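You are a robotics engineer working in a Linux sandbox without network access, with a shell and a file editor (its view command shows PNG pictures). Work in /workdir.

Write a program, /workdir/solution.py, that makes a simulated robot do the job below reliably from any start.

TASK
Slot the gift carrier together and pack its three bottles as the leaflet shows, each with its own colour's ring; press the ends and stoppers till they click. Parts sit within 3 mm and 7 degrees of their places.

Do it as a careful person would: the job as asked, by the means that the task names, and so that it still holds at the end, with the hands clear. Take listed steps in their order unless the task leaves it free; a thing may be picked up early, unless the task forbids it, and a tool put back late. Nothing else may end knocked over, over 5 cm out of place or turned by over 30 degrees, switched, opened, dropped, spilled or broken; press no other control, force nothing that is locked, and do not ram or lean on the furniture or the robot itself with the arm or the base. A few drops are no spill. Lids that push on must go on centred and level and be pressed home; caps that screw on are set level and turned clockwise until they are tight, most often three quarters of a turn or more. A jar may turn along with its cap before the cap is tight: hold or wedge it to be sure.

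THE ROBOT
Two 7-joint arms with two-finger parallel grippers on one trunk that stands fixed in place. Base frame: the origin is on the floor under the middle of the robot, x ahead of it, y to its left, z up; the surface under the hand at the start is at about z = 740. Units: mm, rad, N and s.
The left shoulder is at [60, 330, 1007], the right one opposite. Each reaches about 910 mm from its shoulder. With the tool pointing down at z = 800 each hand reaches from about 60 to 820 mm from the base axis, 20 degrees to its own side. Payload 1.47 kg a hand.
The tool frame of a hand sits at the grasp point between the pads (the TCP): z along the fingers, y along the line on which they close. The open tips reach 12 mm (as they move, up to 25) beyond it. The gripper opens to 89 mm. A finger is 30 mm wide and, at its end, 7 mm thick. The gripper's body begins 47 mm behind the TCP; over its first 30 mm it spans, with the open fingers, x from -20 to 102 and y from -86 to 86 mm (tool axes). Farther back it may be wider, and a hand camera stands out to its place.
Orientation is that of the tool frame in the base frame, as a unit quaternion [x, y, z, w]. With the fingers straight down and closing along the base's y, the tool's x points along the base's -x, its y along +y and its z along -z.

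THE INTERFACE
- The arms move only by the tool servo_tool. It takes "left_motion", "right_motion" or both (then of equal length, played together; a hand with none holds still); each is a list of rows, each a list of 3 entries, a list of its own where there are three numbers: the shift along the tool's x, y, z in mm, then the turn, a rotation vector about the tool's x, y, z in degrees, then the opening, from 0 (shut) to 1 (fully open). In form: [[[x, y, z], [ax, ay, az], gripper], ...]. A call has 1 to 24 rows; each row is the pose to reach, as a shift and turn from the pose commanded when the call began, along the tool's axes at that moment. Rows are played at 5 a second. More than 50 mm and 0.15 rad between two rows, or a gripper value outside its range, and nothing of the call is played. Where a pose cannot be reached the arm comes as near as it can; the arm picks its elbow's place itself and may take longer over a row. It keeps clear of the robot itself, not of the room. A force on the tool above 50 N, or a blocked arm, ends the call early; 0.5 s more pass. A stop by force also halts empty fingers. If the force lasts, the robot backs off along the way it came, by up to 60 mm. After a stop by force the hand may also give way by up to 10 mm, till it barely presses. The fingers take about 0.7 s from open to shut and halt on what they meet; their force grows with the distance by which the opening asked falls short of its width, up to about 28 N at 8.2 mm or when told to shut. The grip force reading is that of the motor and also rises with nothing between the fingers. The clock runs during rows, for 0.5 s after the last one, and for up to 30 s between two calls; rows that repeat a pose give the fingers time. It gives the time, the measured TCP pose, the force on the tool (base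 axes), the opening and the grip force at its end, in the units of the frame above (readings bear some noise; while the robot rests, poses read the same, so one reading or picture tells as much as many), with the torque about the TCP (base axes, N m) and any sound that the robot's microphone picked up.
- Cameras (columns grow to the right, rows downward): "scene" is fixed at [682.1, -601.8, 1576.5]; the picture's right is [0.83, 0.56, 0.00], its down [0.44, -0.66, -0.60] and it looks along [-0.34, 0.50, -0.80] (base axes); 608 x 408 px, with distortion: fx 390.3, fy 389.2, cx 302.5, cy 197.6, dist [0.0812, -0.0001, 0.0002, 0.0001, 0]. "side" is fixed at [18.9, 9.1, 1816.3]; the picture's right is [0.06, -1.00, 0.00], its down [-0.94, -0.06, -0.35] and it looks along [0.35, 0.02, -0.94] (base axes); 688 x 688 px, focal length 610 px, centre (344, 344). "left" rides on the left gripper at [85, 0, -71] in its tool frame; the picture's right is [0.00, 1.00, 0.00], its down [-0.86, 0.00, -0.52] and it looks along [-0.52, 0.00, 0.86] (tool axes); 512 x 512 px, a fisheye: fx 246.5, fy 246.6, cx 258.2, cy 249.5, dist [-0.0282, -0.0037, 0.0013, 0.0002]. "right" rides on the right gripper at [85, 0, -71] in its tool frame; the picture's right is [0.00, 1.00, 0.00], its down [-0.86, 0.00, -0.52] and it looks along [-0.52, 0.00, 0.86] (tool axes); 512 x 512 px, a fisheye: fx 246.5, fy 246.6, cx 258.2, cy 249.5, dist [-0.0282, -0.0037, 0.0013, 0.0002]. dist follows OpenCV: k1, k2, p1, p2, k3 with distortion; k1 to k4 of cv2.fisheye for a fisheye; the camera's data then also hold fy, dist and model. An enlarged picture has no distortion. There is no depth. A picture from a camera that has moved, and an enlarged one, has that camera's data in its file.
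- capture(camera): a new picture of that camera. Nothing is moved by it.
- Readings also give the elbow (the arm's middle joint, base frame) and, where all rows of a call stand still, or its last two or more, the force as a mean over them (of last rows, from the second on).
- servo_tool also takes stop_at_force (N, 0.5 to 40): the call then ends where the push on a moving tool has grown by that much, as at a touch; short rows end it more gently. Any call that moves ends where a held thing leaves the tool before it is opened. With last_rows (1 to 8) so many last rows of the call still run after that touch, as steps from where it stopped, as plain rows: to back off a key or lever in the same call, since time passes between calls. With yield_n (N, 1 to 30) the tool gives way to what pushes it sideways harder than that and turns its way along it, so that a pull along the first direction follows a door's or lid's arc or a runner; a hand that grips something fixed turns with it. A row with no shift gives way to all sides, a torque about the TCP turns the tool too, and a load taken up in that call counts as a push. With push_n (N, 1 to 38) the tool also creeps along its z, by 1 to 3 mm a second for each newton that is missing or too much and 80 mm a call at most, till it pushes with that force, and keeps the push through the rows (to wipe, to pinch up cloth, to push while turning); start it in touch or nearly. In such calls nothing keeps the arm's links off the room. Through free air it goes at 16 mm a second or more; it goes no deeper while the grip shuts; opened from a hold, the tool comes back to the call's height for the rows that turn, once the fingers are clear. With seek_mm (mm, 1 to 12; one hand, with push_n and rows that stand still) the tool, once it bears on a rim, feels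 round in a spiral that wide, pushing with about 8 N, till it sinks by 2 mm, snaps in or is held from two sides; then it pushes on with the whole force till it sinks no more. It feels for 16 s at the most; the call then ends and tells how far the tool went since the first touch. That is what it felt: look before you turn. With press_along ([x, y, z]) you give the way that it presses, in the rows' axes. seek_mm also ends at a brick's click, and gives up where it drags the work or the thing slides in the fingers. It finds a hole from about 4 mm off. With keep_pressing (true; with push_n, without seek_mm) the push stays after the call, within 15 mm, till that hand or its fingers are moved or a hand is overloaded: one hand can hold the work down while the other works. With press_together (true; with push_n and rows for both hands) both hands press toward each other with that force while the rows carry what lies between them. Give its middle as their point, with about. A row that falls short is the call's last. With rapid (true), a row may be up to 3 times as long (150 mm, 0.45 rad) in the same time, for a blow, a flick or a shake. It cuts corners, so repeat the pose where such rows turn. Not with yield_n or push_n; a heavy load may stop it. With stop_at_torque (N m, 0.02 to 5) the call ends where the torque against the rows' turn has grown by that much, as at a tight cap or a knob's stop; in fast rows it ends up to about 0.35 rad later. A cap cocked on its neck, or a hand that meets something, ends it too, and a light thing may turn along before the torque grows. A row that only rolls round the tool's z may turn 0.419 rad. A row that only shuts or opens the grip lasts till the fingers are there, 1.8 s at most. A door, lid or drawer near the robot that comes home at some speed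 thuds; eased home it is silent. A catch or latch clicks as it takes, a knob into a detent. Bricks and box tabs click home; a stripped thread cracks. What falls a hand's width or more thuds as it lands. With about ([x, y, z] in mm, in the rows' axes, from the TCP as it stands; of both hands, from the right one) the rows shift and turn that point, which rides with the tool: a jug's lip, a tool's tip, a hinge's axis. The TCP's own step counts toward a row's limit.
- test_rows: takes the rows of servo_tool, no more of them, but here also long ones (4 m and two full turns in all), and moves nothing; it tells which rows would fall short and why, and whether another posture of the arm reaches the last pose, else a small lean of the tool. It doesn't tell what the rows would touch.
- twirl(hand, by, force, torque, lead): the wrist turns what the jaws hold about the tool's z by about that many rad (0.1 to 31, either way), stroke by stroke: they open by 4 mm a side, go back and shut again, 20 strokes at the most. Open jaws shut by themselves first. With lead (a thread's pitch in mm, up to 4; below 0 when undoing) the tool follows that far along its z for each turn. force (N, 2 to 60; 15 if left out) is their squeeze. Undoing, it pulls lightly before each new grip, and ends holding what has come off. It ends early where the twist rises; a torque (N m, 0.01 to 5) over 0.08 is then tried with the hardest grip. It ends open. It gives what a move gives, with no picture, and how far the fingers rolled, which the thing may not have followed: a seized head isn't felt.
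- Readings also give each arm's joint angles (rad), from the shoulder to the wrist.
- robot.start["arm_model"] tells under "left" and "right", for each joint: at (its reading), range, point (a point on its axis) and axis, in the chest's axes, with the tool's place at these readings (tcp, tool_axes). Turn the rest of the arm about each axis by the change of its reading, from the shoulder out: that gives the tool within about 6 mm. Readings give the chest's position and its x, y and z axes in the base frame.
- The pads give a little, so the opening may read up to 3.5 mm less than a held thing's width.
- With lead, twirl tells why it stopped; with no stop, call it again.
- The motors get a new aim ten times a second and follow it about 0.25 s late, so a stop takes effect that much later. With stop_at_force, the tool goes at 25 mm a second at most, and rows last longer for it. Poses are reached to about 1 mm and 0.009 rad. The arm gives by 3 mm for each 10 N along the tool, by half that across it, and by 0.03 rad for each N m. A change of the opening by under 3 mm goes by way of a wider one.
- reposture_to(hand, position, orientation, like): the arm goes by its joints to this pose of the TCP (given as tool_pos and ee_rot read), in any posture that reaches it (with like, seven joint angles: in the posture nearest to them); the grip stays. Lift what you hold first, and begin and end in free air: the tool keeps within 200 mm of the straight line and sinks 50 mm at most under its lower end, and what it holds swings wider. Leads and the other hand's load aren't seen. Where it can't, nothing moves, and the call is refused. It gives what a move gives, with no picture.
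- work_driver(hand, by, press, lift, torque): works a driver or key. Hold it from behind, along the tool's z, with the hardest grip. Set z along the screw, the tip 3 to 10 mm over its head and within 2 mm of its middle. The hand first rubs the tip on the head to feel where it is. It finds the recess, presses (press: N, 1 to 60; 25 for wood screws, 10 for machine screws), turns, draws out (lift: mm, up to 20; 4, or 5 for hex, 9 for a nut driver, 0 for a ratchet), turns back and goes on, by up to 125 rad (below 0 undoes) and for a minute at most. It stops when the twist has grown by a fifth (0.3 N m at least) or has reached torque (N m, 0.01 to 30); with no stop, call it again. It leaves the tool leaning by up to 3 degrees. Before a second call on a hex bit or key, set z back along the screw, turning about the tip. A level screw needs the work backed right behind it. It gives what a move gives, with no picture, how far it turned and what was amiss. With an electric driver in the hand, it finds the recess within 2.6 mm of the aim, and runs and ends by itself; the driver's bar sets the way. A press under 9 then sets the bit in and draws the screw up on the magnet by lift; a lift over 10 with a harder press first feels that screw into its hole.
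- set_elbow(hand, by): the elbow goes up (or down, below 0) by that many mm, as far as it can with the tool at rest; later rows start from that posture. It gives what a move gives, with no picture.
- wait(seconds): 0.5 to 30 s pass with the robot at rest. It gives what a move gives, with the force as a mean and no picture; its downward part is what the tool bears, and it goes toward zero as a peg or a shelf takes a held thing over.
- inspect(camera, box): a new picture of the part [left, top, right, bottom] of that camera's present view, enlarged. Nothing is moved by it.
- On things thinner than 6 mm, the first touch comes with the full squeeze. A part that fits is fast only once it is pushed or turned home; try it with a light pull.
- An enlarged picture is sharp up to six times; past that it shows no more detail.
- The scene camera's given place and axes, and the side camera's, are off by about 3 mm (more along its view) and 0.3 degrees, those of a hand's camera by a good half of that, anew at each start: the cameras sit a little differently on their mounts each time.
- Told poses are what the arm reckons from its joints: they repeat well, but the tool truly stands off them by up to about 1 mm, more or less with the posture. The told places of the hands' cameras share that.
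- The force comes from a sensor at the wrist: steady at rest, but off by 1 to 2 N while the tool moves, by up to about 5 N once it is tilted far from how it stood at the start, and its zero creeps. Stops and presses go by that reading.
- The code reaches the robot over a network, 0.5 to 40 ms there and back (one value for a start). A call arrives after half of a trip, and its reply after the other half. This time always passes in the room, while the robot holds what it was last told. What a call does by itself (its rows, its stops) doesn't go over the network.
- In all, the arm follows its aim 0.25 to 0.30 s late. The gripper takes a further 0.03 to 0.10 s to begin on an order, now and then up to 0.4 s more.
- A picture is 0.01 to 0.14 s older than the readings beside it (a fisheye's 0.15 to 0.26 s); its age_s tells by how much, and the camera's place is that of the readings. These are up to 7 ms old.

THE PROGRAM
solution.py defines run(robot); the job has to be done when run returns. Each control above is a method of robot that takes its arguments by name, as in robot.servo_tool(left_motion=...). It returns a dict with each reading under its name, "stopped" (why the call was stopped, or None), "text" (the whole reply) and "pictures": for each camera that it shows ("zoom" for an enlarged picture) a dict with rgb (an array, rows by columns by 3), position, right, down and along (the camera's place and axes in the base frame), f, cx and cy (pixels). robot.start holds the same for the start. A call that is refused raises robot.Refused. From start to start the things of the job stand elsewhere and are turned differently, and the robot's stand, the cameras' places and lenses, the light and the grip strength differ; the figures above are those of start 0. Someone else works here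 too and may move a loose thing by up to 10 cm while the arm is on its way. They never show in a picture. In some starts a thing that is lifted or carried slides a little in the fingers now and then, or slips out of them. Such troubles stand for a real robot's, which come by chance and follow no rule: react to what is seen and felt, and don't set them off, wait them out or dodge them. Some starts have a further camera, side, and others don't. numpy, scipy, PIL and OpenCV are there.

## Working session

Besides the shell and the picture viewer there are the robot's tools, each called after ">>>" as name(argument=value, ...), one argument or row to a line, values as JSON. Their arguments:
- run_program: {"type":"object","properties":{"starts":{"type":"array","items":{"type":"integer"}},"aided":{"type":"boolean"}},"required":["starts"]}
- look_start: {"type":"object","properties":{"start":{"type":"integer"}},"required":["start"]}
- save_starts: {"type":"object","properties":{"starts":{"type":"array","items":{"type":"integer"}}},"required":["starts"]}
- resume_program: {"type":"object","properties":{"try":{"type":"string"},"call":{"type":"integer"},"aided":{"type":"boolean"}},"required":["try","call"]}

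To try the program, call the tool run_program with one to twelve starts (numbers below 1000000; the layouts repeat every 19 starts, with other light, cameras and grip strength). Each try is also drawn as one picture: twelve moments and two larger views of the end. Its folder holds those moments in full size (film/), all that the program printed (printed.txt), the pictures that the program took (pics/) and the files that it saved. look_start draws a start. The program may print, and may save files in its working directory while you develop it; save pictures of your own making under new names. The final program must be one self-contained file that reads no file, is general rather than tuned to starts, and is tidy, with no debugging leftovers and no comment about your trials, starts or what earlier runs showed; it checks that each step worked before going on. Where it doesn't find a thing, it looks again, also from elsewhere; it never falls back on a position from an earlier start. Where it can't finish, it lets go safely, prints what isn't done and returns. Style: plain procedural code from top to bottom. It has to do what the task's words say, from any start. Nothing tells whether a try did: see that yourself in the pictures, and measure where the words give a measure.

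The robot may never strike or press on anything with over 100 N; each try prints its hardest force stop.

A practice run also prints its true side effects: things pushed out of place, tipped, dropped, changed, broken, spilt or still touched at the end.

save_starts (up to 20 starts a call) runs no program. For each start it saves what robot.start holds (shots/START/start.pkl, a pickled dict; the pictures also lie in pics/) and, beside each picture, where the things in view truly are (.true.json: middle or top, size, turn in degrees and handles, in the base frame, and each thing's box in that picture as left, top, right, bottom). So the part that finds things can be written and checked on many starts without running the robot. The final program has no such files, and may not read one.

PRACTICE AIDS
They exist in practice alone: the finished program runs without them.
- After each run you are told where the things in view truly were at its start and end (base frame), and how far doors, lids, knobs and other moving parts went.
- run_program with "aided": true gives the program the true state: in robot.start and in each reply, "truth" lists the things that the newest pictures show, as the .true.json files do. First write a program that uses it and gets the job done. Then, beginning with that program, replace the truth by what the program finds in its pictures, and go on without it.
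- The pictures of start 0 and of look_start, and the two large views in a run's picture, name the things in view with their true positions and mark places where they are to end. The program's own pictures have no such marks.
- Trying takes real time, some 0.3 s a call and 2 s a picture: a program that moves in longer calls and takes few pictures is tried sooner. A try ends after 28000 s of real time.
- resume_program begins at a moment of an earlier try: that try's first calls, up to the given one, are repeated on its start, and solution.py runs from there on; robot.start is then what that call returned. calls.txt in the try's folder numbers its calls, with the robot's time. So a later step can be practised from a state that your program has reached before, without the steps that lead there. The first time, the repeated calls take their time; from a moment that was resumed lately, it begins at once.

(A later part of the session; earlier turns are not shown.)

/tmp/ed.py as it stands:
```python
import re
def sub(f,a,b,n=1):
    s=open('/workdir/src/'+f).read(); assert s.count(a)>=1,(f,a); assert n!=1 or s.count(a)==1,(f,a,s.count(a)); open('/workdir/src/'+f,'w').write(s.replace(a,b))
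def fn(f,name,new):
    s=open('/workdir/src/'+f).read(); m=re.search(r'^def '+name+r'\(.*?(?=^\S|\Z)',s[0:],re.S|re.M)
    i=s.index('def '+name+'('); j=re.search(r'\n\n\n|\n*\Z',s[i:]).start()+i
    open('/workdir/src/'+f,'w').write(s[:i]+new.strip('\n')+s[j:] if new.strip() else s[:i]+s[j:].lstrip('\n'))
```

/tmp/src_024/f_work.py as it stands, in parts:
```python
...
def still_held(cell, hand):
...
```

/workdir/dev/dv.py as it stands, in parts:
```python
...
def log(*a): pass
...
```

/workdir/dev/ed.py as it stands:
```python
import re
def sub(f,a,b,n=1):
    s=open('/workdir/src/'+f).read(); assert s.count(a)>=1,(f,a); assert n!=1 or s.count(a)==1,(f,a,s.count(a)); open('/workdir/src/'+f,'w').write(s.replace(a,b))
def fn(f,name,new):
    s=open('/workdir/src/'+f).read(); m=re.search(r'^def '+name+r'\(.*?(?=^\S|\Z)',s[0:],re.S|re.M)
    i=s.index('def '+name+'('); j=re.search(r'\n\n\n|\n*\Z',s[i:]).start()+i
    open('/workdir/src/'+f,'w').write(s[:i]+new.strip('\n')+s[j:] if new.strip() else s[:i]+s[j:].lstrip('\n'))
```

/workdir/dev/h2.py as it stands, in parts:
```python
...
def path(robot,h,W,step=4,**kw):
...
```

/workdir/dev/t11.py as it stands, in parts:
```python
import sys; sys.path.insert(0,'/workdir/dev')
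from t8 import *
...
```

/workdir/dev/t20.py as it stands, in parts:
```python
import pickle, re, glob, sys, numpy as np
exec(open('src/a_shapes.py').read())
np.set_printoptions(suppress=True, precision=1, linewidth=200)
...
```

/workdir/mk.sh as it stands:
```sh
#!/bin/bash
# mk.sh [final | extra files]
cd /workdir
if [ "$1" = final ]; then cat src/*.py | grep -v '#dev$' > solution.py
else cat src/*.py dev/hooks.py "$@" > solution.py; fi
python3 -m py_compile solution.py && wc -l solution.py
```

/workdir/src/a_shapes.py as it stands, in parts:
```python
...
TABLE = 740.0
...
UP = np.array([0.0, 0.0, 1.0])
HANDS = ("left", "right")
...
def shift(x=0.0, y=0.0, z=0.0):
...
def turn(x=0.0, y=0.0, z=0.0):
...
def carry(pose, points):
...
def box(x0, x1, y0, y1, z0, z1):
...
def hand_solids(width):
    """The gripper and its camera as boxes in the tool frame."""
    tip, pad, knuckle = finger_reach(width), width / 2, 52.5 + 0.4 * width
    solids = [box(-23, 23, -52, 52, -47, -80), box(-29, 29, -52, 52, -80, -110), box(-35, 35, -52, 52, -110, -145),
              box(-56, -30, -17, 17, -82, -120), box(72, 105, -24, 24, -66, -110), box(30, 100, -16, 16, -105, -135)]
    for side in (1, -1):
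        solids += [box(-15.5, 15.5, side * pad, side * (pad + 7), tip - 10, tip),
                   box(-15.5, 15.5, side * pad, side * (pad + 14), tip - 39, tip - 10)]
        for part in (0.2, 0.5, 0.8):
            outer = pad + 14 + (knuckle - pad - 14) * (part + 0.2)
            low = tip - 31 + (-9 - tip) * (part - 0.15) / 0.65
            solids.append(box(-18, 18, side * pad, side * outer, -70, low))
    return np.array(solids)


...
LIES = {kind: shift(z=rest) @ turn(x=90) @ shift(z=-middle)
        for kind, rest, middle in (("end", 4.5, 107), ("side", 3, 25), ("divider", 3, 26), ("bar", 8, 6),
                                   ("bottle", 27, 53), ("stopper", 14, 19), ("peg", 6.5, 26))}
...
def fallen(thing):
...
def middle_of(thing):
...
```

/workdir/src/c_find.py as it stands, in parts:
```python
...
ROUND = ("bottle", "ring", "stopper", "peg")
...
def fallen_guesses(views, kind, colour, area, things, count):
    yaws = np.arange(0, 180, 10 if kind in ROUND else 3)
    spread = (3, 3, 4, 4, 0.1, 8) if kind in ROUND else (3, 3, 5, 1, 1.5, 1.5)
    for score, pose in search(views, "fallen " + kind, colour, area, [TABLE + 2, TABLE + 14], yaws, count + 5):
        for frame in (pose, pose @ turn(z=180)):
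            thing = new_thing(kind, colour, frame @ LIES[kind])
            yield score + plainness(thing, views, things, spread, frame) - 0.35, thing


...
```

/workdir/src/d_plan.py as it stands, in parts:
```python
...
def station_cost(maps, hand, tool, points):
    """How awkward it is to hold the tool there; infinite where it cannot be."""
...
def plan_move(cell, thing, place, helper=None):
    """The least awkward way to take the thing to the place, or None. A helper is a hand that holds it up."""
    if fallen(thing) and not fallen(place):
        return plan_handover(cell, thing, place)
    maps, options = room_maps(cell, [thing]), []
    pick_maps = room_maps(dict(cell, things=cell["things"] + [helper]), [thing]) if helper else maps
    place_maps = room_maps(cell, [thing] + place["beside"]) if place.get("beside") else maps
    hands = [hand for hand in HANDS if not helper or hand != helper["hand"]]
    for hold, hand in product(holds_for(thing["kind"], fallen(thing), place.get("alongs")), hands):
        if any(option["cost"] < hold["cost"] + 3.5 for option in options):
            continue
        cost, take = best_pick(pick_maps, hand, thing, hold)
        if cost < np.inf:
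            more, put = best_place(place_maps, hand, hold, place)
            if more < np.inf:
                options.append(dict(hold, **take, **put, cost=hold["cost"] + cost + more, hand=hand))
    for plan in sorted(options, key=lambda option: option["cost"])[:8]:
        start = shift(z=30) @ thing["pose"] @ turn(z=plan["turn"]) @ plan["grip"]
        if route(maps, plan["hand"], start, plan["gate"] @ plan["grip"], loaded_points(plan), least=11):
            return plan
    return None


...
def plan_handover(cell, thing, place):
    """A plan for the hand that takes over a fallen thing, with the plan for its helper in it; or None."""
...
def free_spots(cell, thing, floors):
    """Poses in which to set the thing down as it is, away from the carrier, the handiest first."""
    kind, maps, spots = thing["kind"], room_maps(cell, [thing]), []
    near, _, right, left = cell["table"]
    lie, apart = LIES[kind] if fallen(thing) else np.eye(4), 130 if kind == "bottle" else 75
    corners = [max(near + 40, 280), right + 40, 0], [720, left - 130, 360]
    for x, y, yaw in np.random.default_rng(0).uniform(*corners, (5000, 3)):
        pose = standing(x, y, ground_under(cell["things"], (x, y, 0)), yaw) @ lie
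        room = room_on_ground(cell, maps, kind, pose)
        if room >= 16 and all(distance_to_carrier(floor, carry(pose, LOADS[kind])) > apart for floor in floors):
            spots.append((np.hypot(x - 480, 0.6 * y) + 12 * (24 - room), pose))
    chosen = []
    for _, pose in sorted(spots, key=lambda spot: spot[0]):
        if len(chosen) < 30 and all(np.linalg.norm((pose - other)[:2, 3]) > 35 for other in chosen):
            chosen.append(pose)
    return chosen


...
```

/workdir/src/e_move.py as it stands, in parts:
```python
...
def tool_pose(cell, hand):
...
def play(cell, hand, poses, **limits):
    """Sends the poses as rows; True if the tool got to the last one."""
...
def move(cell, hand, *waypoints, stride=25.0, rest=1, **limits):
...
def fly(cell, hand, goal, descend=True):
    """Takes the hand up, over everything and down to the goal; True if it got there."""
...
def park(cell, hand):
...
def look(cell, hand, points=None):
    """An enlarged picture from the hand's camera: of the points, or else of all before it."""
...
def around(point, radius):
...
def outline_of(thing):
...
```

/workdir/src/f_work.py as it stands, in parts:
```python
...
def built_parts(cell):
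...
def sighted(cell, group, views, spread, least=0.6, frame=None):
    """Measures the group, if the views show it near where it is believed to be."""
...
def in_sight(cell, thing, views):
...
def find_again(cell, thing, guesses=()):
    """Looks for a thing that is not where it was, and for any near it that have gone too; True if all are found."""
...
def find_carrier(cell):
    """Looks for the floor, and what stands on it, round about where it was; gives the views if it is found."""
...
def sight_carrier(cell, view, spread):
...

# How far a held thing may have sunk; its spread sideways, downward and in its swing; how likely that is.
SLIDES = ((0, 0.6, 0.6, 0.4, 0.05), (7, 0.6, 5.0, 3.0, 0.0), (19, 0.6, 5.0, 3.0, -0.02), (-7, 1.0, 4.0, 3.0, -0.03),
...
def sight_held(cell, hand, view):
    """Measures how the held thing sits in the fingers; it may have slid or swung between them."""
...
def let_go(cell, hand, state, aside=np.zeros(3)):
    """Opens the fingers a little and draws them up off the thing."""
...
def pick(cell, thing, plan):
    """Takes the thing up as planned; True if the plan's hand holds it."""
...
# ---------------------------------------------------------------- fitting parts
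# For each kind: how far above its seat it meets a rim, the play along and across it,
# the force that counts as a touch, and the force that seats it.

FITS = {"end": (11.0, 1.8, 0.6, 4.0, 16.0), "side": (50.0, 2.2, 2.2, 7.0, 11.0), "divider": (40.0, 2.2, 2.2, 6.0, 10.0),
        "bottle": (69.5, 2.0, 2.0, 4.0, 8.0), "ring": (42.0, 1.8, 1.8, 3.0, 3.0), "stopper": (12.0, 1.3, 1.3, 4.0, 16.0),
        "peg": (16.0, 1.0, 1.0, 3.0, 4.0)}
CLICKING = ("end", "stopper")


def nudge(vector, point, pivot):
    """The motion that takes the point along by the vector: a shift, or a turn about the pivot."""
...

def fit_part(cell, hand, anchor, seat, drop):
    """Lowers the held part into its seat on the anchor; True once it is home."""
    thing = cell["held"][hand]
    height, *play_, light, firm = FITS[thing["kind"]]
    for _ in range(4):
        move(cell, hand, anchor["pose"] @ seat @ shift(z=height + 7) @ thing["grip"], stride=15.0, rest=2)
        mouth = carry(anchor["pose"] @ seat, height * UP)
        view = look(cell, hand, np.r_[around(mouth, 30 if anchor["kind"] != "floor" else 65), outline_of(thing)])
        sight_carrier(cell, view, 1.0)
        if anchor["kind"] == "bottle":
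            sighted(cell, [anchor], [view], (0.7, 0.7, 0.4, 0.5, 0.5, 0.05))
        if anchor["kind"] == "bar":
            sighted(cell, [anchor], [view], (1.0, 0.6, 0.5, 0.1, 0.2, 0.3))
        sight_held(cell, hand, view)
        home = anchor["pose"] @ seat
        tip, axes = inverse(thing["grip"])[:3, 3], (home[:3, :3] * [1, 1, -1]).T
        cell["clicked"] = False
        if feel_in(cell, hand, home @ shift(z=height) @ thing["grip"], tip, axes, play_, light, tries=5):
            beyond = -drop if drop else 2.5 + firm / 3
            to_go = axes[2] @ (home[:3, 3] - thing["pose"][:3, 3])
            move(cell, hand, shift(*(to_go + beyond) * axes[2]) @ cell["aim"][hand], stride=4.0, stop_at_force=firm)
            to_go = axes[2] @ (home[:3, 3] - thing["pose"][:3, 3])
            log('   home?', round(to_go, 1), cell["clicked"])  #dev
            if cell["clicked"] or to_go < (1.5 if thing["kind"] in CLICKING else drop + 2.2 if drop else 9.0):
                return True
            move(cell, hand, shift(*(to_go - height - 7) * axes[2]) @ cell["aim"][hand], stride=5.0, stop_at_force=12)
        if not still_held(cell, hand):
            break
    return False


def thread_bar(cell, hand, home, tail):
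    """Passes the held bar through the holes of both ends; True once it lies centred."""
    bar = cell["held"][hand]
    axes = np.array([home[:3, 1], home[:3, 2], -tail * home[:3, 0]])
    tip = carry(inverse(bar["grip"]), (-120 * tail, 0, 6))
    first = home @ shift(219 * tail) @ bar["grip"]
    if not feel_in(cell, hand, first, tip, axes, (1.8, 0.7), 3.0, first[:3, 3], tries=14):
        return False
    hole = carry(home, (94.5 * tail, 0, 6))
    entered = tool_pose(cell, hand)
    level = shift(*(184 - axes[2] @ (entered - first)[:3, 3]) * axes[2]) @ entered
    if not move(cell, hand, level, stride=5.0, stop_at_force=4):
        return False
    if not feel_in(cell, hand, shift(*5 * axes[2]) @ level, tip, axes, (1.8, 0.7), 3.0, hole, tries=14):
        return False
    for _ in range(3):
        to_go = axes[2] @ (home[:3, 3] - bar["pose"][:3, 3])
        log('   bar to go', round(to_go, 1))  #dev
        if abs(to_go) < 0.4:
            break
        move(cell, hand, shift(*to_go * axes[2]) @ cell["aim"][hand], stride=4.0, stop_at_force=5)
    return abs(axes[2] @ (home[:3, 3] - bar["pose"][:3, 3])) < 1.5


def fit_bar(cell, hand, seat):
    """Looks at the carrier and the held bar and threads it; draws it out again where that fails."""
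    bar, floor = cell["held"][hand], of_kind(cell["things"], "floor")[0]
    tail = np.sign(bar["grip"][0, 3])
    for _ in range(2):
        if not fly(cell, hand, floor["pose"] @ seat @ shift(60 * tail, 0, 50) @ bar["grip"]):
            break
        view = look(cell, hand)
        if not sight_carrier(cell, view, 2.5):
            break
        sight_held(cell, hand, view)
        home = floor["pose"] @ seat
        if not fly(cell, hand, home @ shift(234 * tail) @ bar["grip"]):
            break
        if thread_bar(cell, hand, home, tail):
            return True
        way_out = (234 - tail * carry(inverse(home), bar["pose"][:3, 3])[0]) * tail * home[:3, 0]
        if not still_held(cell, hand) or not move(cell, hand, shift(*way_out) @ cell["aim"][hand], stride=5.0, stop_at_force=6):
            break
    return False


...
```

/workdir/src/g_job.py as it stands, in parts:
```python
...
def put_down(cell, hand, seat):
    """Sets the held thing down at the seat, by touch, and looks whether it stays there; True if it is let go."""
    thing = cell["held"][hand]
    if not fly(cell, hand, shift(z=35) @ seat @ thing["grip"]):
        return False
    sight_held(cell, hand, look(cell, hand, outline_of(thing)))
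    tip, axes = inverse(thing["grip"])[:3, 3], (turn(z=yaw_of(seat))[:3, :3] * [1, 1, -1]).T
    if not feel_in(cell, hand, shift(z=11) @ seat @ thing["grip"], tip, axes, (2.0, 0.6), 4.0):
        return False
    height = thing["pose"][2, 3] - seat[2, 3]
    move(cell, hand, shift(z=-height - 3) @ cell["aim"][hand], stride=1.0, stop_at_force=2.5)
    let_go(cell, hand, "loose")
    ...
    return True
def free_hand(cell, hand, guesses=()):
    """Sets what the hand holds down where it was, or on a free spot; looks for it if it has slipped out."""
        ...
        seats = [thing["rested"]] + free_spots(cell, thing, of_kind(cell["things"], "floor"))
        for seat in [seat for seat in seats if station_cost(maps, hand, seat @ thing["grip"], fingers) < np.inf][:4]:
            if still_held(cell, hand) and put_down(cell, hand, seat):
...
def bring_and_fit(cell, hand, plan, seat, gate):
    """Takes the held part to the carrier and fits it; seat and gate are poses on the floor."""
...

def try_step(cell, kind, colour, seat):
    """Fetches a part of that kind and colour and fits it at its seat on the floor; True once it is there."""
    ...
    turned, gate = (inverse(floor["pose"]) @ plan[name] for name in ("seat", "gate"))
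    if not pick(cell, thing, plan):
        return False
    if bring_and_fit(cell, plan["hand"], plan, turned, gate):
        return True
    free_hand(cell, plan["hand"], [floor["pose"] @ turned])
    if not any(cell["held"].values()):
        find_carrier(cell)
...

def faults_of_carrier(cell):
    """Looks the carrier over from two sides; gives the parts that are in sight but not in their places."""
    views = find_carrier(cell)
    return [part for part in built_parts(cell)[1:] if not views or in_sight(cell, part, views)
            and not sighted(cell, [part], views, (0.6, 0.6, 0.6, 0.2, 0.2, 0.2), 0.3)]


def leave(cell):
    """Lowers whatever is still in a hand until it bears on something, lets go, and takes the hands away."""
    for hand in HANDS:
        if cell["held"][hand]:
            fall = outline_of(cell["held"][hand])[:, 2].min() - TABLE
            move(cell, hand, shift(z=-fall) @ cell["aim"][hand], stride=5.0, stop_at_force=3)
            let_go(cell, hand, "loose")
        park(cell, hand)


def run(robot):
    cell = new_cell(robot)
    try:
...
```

```bash
cd /workdir && for d in runs/02[689]_start*; do echo "${d:5} $(grep 'find dark bar' $d/log.txt | cut -d']' -f1 | cut -d'[' -f2 | tr -d "'," | tr '\n' '|')  close: $(grep 'see v.* bar 1' $d/log.txt | head -2 | awk '{printf "%s/%s ", $6, $8}')"; done; grep -n 'LEAST_SCORE\|^ASKEW\|^WANTED\|^KIT' -A2 src/c_find.py src/b_vision.py | head -30
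```

```text
026_start2 3.71 2.76 2.27 2.08|3.79 2.79 2.19 1.88|  close: 1.04/0.94 1.04/0.93 
026_start38 3.37 2.77 1.67 1.64|3.64 2.93 1.7  1.59|  close: 1.00/0.97 1.00/0.92 
026_start39 3.64 2.67 2.53 2.24|3.74 2.76 1.95 1.79|  close: 1.02/0.96 0.96/0.97 
026_start41 2.85 2.45 2.17 2.15|3.45 2.84 2.18 1.91|  close: 1.04/0.96 1.04/0.95 
026_start42 3.3  2.95 2.74 2.29|3.88 3.08 2.81 2.48|  close: 1.04/0.95 1.03/0.94 
026_start44 3.17 2.65 2.11 1.94|3.77 3.23 2.81 2.35|  close: 1.03/0.95 1.03/0.93 
026_start45 3.43 2.44 2.23 2.17|3.63 2.65 2.36 1.9 |  close: 1.02/0.95 1.01/0.97 
026_start46 3.19 2.64 2.22 2.2 |3.24 2.61 2.59 2.21|4.13 3.35 2.36 2.2 |  close: 1.02/0.95 1.02/0.93 
026_start51 2.93 2.53 2.46 1.96|2.94 2.39 2.24 1.85|  close: 1.05/0.97 1.05/0.98 
026_start54 3.41 2.88 2.55 2.1 |3.69 2.98 2.15 2.07|  close: 1.04/0.96 1.01/0.93 
026_start55 2.87 2.8  2.25 2.19|2.95 2.69 2.25 2.23|  close: 1.03/0.96 0.89/0.94 
026_start56 2.29 2.21 2.02 1.93|3.21 2.65 2.52 2.37|  close: 1.05/0.96 1.03/0.96 
028_start2 3.76 2.51F 2.15F 2.10|4.10 2.54F 2.24F 2.07F|  close: 1.04/0.95 1.04/0.93 
028_start39 3.64 2.26F 2.25F 1.97|3.72 2.35F 2.34F 2.29|  close: 1.02/0.96 0.99/0.97 
028_start41 2.82 2.20 2.11F 2.09|3.23 2.32 2.20F 2.11F|  close: 1.05/0.96 1.03/0.95 
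028_start45 3.46 2.26F 2.15 2.00F|3.59 2.45F 2.16F 1.87|  close: 1.01/0.98 1.00/0.98 
028_start46 2.74 2.69F 2.50F 2.05F|2.62 2.57F 2.39F 2.17F|3.26F 3.22F 3.18F 2.78|  close: 0.66/0.63 0.67/0.62 
028_start48 3.70 2.59F 2.14F 1.96|3.75 2.52F 2.26F 2.02F|  close: 1.00/0.87 0.97/0.83 
028_start49 3.77 2.36F 2.36F 2.26|3.66 2.24F 2.24F 1.95|  close: 0.99/0.96 0.96/0.94 
028_start50 3.92 2.27F 2.16 2.15F|3.81 2.42F 1.99F 1.80|  close: 0.99/0.96 1.00/0.95 
028_start53 3.00 2.09F 2.05F 2.04F|3.23 2.11F 2.03F 2.00F|  close: 1.04/0.98 1.02/0.83 
029_start49 3.32 2.21F 2.12F 1.92F|3.41 2.18F 2.16F 1.61|  close: 
029_start53 3.55 2.41 2.39 2.31F|3.56 2.18F 2.18F 1.75|  close: 
src/c_find.py:5:KIT = [("end", "light", 79, 100, 0), ("end", "light", 79, 52, 0), ("divider", "dark", 79, 4, 0),
src/c_find.py-6-       ("divider", "dark", 79, -42, 0), ("side", "light", -76, 0, 90), ("side", "light", -121, 0, 90)]
src/c_find.py:7:WANTED = ([("floor", "dark", 1)] + [("bottle", colour, 1) for colour in BOTTLE_ORDER]
src/c_find.py-8-          + [("ring", colour, 1) for colour in BOTTLE_ORDER]
src/c_find.py-9-          + [("stopper", "dark", 3), ("peg", "green", 2), ("end", "light", 2), ("side", "light", 2),
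--
src/c_find.py:12:ASKEW = np.array([0.6, 0.6, 1.3, 0.8, 0.8, 0.6])
src/c_find.py:13:LEAST_SCORE = {"floor": 2.3, "bottle": 1.85, "ring": 2.0, "stopper": 2.35, "peg": 2.0, "end": 2.1, "side": 2.3,
src/c_find.py-14-               "divider": 2.4, "bar": 2.3}
src/c_find.py-15-
--
src/c_find.py:165:        if score > LEAST_SCORE[kind] and not any(overlaps(thing, other) for other in without_trays(things) + found):
src/c_find.py-166-            found.append(thing)
src/c_find.py-167-    log('  find', colour, kind, [f'{s:.2f}{"F" * int(fallen(t))}' for s, t in sorted(trials, key=lambda t: -t[0])[:count + 3]], [at(t) for t in found[:count]])  #dev
```

```bash
cd /workdir && cp -r src dev/keep/src_028 && cat > /tmp/e1.py <<'E'
import sys; sys.path.insert(0,'/workdir/dev')
from ed import *
sub('a_shapes.py','''solids = [box(-23, 23, -52, 52, -47, -80), box(-29, 29, -52, 52, -80, -110),''','''solids = [box(-23, 29, -52, 52, -47, -80), box(-29, 29, -52, 52, -80, -110),''')
sub('c_find.py','''spread, frame) - 0.35, thing''','''spread, frame) - 0.35 * (kind in ROUND), thing''')
sub('d_plan.py','''    if fallen(thing) and not fallen(place):
        return plan_handover(cell, thing, place)''','''    if fallen(thing) and not fallen(place):
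        return None if place.get("threaded") else plan_handover(cell, thing, place)''')
sub('d_plan.py','''"""Poses in which to set the thing down as it is, away from the carrier, the handiest first."""''','''"""Poses in which to set the thing down as it is (the bar flat), away from the carrier, the handiest first."""''')
sub('d_plan.py','''    lie, apart = LIES[kind] if fallen(thing) else np.eye(4), 130 if kind == "bottle" else 75''','''    lie = LIES[kind] if fallen(thing) and kind != "bar" else np.eye(4)
    apart = 130 if kind == "bottle" else 75''')
sub('f_work.py','''# For each kind: how far above its seat it meets a rim, the play along and across it,
# the force that counts as a touch, and the force that seats it.

FITS = {"end": (11.0, 1.8, 0.6, 4.0, 16.0), "side": (50.0, 2.2, 2.2, 7.0, 11.0), "divider": (40.0, 2.2, 2.2, 6.0, 10.0),
        "bottle": (69.5, 2.0, 2.0, 4.0, 8.0), "ring": (42.0, 1.8, 1.8, 3.0, 3.0), "stopper": (12.0, 1.3, 1.3, 4.0, 16.0),
        "peg": (16.0, 1.0, 1.0, 3.0, 4.0)}
CLICKING = ("end", "stopper")
''','''# For each kind: how far above its seat it meets a rim, the force that seats it, and its mouth.
# A mouth is the play along and across it, the force that counts as a touch, and the depth that shows it is in.

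FITS = {"end": (11.0, 16.0, (1.8, 0.6, 4.0, 2.8)), "side": (50.0, 11.0, (2.2, 2.2, 7.0, 6.0)),
        "divider": (40.0, 10.0, (2.2, 2.2, 6.0, 6.0)), "bottle": (69.5, 8.0, (1.8, 1.8, 4.0, 7.0)),
        "ring": (42.0, 3.0, (1.8, 1.8, 3.0, 6.0)), "stopper": (12.0, 16.0, (1.3, 1.3, 4.0, 2.8)),
        "peg": (16.0, 4.0, (1.0, 1.0, 3.0, 2.8))}
CLICKING = ("end", "stopper")
''')
fn('f_work.py','feel_in','''
def feel_in(cell, hand, touch, tip, axes, mouth, tries, pivot=None):
    """Tries the likeliest spots for an opening until the tip goes in.

    At the tool pose touch, the tip (tool frame) is believed to be at the opening's rim.
    The axes are two directions across the opening and the way in.
    """
    slack, (force, depth) = np.array(mouth[:2]), mouth[2:]
    offsets = np.stack(np.meshgrid(*[np.arange(-20, 21) / 4] * 2, indexing="ij"), -1)
    square = (offsets ** 2).sum(2)
    belief = np.exp(-square / 2 / 0.6 ** 2) + 0.04 * np.exp(-square / 2 / 1.8 ** 2)
    middle, early = carry(touch, tip), 0
    for _ in range(tries):
        wanted = offsets.reshape(-1, 2)[gaussian_filter(belief, slack * 3, mode="constant").argmax()]
        move(cell, hand, shift(*-3 * axes[2]) @ nudge(wanted @ axes[:2], middle, pivot) @ touch, stride=12.0)
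        for _ in range(3):
            miss = wanted - axes[:2] @ (carry(tool_pose(cell, hand), tip) - middle)
            if (np.abs(miss) < np.maximum(0.3, slack * 0.4)).all():
                break
            move(cell, hand, nudge(miss @ axes[:2], middle, pivot) @ cell["aim"][hand])
        move(cell, hand, shift(*(depth + 5.2) * axes[2]) @ cell["aim"][hand], stride=2.0, stop_at_force=force)
        reached = axes @ (carry(tool_pose(cell, hand), tip) - middle)
        log('   feel', wanted, reached)  #dev
        if reached[2] > depth or not still_held(cell, hand):
            return still_held(cell, hand)
        move(cell, hand, shift(*-(reached[2] + 3) * axes[2]) @ cell["aim"][hand], rest=0)
        early += reached[2] < -2.2
        if early > 1:
            break
        belief *= 1 - 0.9 * np.clip(0.5 + (slack - np.abs(offsets - reached[:2])) / 0.8, 0, 1).prod(2)
    return False


def coax(cell, hand, down, force):
    """Works a part that has caught further in, with a steady push and a little swaying and rocking."""
    aim = cell["aim"][hand]
    poses = [aim @ shift(force / 5 * np.sin(angle), force / 8 * np.cos(angle)) @ turn(y=1.5 * np.sin(angle / 2))
             for angle in np.arange(1, 17) * np.pi / 2]
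    play(cell, hand, poses + [aim] * 3, push_n=force, press_along=(down @ aim[:3, :3]).tolist())


def height_over(thing, home):
    return home[:3, 2] @ (thing["pose"] - home)[:3, 3]


def press_home(cell, hand, home, drop):
    """Takes a part that has entered its seat the rest of the way, but for the drop; True once it is there."""
    thing, down = cell["held"][hand], -home[:3, 2]
    kind, force = thing["kind"], FITS[thing["kind"]][1]
    way = height_over(thing, home) + (-drop if drop else 2.5 + force / 3)
    move(cell, hand, shift(*way * down) @ cell["aim"][hand], stride=4.0, stop_at_force=force)
    log('   home?', round(height_over(thing, home), 1), cell["clicked"])  #dev
    for force in (10, 14) if kind in ("side", "divider", "bottle") else ():
        if height_over(thing, home) > 2.5 and still_held(cell, hand):
            coax(cell, hand, down, force)
            log('   COAXED', round(height_over(thing, home), 1))  #dev
    return cell["clicked"] or height_over(thing, home) < (1.5 if kind in CLICKING else drop + 2.2 if drop else 9.0)
''')
fn('f_work.py','fit_part','''
def fit_part(cell, hand, anchor, seat, drop):
    """Lowers the held part into its seat on the anchor; True once it is time to let go."""
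    thing = cell["held"][hand]
    height, _, mouth = FITS[thing["kind"]]
    for lead in (0.0, 0.0, 1.4, -1.4):
        move(cell, hand, anchor["pose"] @ seat @ shift(z=height + 7) @ thing["grip"], stride=15.0, rest=2)
        rim = around(carry(anchor["pose"] @ seat, height * UP), 65 if anchor["kind"] == "floor" else 30)
        view = look(cell, hand, np.r_[rim, outline_of(thing)])
        if not sight_carrier(cell, view, 1.0) and not sight_carrier(cell, look(cell, hand), 3.0):
            break
        if anchor["kind"] == "bottle":
            sighted(cell, [anchor], [view], (0.7, 0.7, 0.4, 0.5, 0.5, 0.05))
        if anchor["kind"] == "bar":
            sighted(cell, [anchor], [view], (1.0, 0.6, 0.5, 0.1, 0.2, 0.3))
        sight_held(cell, hand, view)
        home = anchor["pose"] @ seat
        tip, axes = inverse(thing["grip"])[:3, 3], (home[:3, :3] * [1, 1, -1]).T
        if feel_in(cell, hand, home @ shift(lead, 0, height) @ thing["grip"], tip, axes, mouth, 5):
            if press_home(cell, hand, home, drop):
                return True
            move(cell, hand, shift(z=4) @ cell["aim"][hand])
            way_out = shift(z=height + 7 - height_over(thing, home))
            if not move(cell, hand, way_out @ cell["aim"][hand], stride=4.0, stop_at_force=3) and still_held(cell, hand):
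                log('   STUCK')  #dev
                press_home(cell, hand, home, drop)
                return True
        if not still_held(cell, hand):
            break
    return False
''')
sub('f_work.py','''feel_in(cell, hand, first, tip, axes, (1.8, 0.7), 3.0, first[:3, 3], tries=14)''','''feel_in(cell, hand, first, tip, axes, (1.8, 0.7, 2.5, 2.8), 6, first[:3, 3])''')
sub('f_work.py','''tip, axes, (1.8, 0.7), 3.0, hole, tries=14)''','''tip, axes, (1.8, 0.7, 4.0, 2.8), 12, hole)''')
sub('f_work.py','''    for _ in range(2):
        if not fly(cell, hand, floor["pose"] @ seat @ shift(60''','''    for _ in range(4):
        if not fly(cell, hand, floor["pose"] @ seat @ shift(60''')
sub('f_work.py','''            break
        if thread_bar(cell, hand, home, tail):''','''            break
        sight_held(cell, hand, look(cell, hand))
        if thread_bar(cell, hand, home, tail):''')
sub('f_work.py','''        if not still_held(cell, hand) or not move(cell, hand, shift(*way_out) @ cell["aim"][hand], stride=5.0, stop_at_force=6):
            break''','''        if not (still_held(cell, hand)
                and move(cell, hand, shift(*way_out) @ cell["aim"][hand], stride=5.0, stop_at_force=6)):
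            break''')
sub('f_work.py','''# How far a held thing may have sunk;''','''def seen_in_seat(cell, part, views):
    """False if the views show the part's seat, but not the part in it."""
    pose = part["pose"]
    there = not in_sight(cell, part, views) or sighted(cell, [part], views, (0.6, 0.6, 0.6, 0.2, 0.2, 0.2), 0.3)
    part["pose"] = pose
    return there


# How far a held thing may have sunk;''')
sub('g_job.py','''tip, axes, (2.0, 0.6), 4.0):''','''tip, axes, (2.0, 0.6, 4.0, 2.8), 8):''')
sub('g_job.py','''        for seat in [seat for seat in seats if station_cost(maps, hand, seat @ thing["grip"], fingers) < np.inf][:4]:''','''        seats = [seat for seat in seats if station_cost(maps, hand, shift(z=4) @ seat @ thing["grip"], fingers) < np.inf]
        for seat in seats[:4]:''')
sub('g_job.py','''def try_step(cell''','''def stays_in_seat(cell, hand, part):
    """Looks at a part that has been let go; where it seems not to be in its seat, looks again from two sides."""
    move(cell, hand, shift(z=40) @ cell["aim"][hand], rest=2)
    view = look(cell, hand, np.r_[outline_of(part), around(middle_of(part)[0], 60)])
    log('   CHECK', in_sight(cell, part, [view]))  #dev
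    if sight_carrier(cell, view, 1.0) and seen_in_seat(cell, part, [view]):
        return True
    return seen_in_seat(cell, part, find_carrier(cell))


def try_step(cell''')
sub('g_job.py','''    if not pick(cell, thing, plan):
        return False
    if bring_and_fit(cell, plan["hand"], plan, turned, gate):
        return True
    free_hand(cell, plan["hand"], [floor["pose"] @ turned])
''','''    hand, cell["clicked"] = plan["hand"], False
    if not pick(cell, thing, plan):
        return False
    if not bring_and_fit(cell, hand, plan, turned, gate):
        free_hand(cell, hand, [floor["pose"] @ turned])
    elif cell["clicked"] or stays_in_seat(cell, hand, thing):
        return True
    else:
        find_again(cell, thing)
''')
fn('g_job.py','faults_of_carrier','''
def faults_of_carrier(cell):
    """Looks the carrier over from two sides; gives the parts that are in sight but not in their places."""
    views = find_carrier(cell)
    return [part for part in built_parts(cell)[1:] if not views or not seen_in_seat(cell, part, views)]
''')
fn('g_job.py','leave','''
def leave(cell):
    """Lowers whatever is still in a hand where it came from, lets go, and takes the hands away."""
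    for hand in HANDS:
        thing = cell["held"][hand]
        if thing:
            fly(cell, hand, shift(*(thing["rested"] - thing["pose"])[:2, 3]) @ cell["aim"][hand])
            fall = outline_of(thing)[:, 2].min() - TABLE
            move(cell, hand, shift(z=-fall) @ cell["aim"][hand], stride=5.0, stop_at_force=3)
            let_go(cell, hand, "loose")
        park(cell, hand)
''')
E
python3 /tmp/e1.py && ./mk.sh && cat dev/t11.py && (timeout 570 python3 dev/t11.py 2>&1 | tail -40)
```

```text
2123 solution.py
import sys; sys.path.insert(0,'/workdir/dev')
from t8 import *
import dv
exec('def brief'+open('dev/hooks.py').read().split('def brief')[1].split('_find_kind')[0]); dv.brief=brief
def at(t): return t['pose'][:3,3].round()
def lg(*a):
    if not (a[0]=='STEP' and 'HELPER' not in a[4] and float(a[4].split('cost ')[1])<14): print('  ',*a,flush=True)
dv.log=lg; dv.at=at; dv.T0=time.time()
def pick(c,t,p): c['held'][p['hand']]=t; return True
def put_down(c,h,seat): t=c['held'][h]; t['pose']=seat; c['held'][h]=None; return True
def push(c,t,way): lg("PUSH",t['kind'],way); t['pose']=shift(*way)@t['pose']; return True
def bring(c,h,p,seat,gate): t=c['held'][h]; t.update(pose=p['seat'],state='set',seat=seat); c['held'][h]=None; return True
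dv.pick=pick; dv.put_down=put_down; dv.push=push; dv.bring_and_fit=bring; dv.search_table=lambda *a,**k:0
for i in map(int,sys.argv[1:]):
    c=world(i); c.update(held=dict.fromkeys(HANDS),steps=carrier_steps(),rearranged=True,clearings=0); t0=time.time()
    build(c); print('layout',i,'left',len(c['steps']),round(time.time()-t0),flush=True)
```

```bash
cd /workdir && python3 - <<'E'
import sys; sys.path.insert(0,'/workdir/dev')
from ed import *
sub('g_job.py','''[:2, 3]) @ cell["aim"][hand])
            fall''','''[:2, 3]) @ cell["aim"][hand], descend=False)
            fall''')
E
./mk.sh; sed -i 's/dv.pick=pick;/dv.stays_in_seat=lambda *a:True; dv.pick=pick;/' dev/t11.py; cat dev/dv.py | head; (OMP_NUM_THREADS=1 timeout 560 python3 dev/t11.py 0 1 2 3 4 5 6 7 8 > /tmp/o1 2>&1 &  OMP_NUM_THREADS=1 timeout 560 python3 dev/t11.py 9 10 11 12 13 14 15 16 17 18 > /tmp/o2 2>&1; wait); cat /tmp/o1 /tmp/o2 | cut -c1-220
```

```text
2123 solution.py
"""offline helpers"""
import sys,json,glob,re,ast,pickle,time,copy,os
os.environ['OPENBLAS_NUM_THREADS']='1'
sys.path.insert(0,'/workdir'); sys.path.insert(0,'/workdir/dev')
def log(*a): pass
def shot(*a): pass
for f in sorted(glob.glob('/workdir/src/*.py')): exec(compile(open(f).read(),f,'exec'))
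np.set_printoptions(suppress=True,precision=2,linewidth=200); cv2.setNumThreads(1)
from mont import montage
from tt import truth
   ASIDE bar [365.  64. 756.] [588.69 -89.91 740.  ] left tilt 0 at [-90.   0.   2.] turn 180 open 32.0 drop 0.0 cost 6.0
layout 0 left 0 13
   ASIDE bar [504. 174. 756.] [ 476.9  -402.22  740.  ] right tilt 0 at [-90.   0.   2.] turn 0 open 32.0 drop 0.0 cost 6.3
layout 1 left 0 20
   STEP yellow ring [0. 0.] right tilt 38 at [ 8.  0. 11.] turn 90 open 54.0 drop 12.0 cost 19.2 45
layout 2 left 0 17
   ASIDE bar [575. 164. 756.] [ 532.35 -429.02  740.  ] right tilt 0 at [-90.   0.   2.] turn 180 open 32.0 drop 0.0 cost 6.7
   STEP green peg [-106.6    0. ] left tilt 38 at [ 8.  0. 32.] turn 150 open 29.0 drop 11.5 cost 16.2 74
layout 3 left 0 24
layout 4 left 0 11
layout 5 left 0 15
   STEP dark stopper [-62.4   0. ] right tilt 38 at [ 8.  0. 22.] turn 0 open 43.5 drop 0.0 cost 16.4 121
layout 6 left 0 22
   ASIDE bar [608.  77. 756.] [575.24 487.97 740.  ] left tilt 0 at [0. 0. 2.] turn 0 open 32.0 drop 0.0 cost 5.3
   SNAG side [472. 317. 746.]
   ASIDE bottle [518. -14. 740.] [ 561.32 -255.98  746.  ] right tilt 0 at [  0.   0. 131.] turn 285 open 42.0 drop 0.0 cost 4.0
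   SNAG side [472. 317. 746.]
   PUSH floor [-55.   0.   0.]
layout 7 left 0 56
   SNAG bar [340. 369. 748.]
   ASIDE bar [340. 369. 748.] [ 528.04 -242.11  746.  ] right tilt 0 at [0. 0. 2.] turn 0 open 32.0 drop 0.0 cost 12.2 HELPER left tilt 0 at [-100.   -2.    6.] turn 0 open 20.0 drop None cost 8.1 shown [ 390.    0. 1034
layout 8 left 0 16
   SNAG bar [580. 413. 740.]
   ASIDE bar [580. 413. 740.] [472.85  43.63 740.  ] left tilt 0 at [-45.   0.   2.] turn 0 open 32.0 drop 0.0 cost 4.3
layout 9 left 0 15
   STEP blue ring [-62.4   0. ] left tilt 27 at [9. 0. 9.] turn 240 open 62.0 drop 5.0 cost 16.8 25
layout 10 left 0 12
layout 11 left 0 13
layout 12 left 0 12
   SNAG bar [448. 438. 740.]
   PUSH bar [84.99  1.48  0.  ]
layout 13 left 0 12
layout 14 left 0 21
   STEP yellow ring [0. 0.] left tilt 27 at [9. 0. 9.] turn 0 open 62.0 drop 5.0 cost 14.1 95
layout 15 left 0 13
layout 16 left 0 11
   SNAG bar [527. 488. 740.]
   PUSH bar [115.   0.   0.]
layout 17 left 0 21
   ASIDE bar [561. 105. 756.] [ 523.55 -423.87  740.  ] right tilt 0 at [-45.   0.   2.] turn 180 open 32.0 drop 0.0 cost 6.1
   SNAG ring [650. -26. 740.]
   ASIDE ring [650. -26. 740.] [ 551.94 -225.61  746.  ] right tilt 27 at [9. 0. 9.] turn 345 open 62.0 drop 0.0 cost 10.7
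   STEP dark stopper [-62.4   0. ] left tilt -14 at [-7.  0. 17.] turn 15 open 43.5 drop 0.0 cost 14.0 156
layout 18 left 0 27
```

```bash
cd /workdir && ./mk.sh
```

```text
2123 solution.py
```

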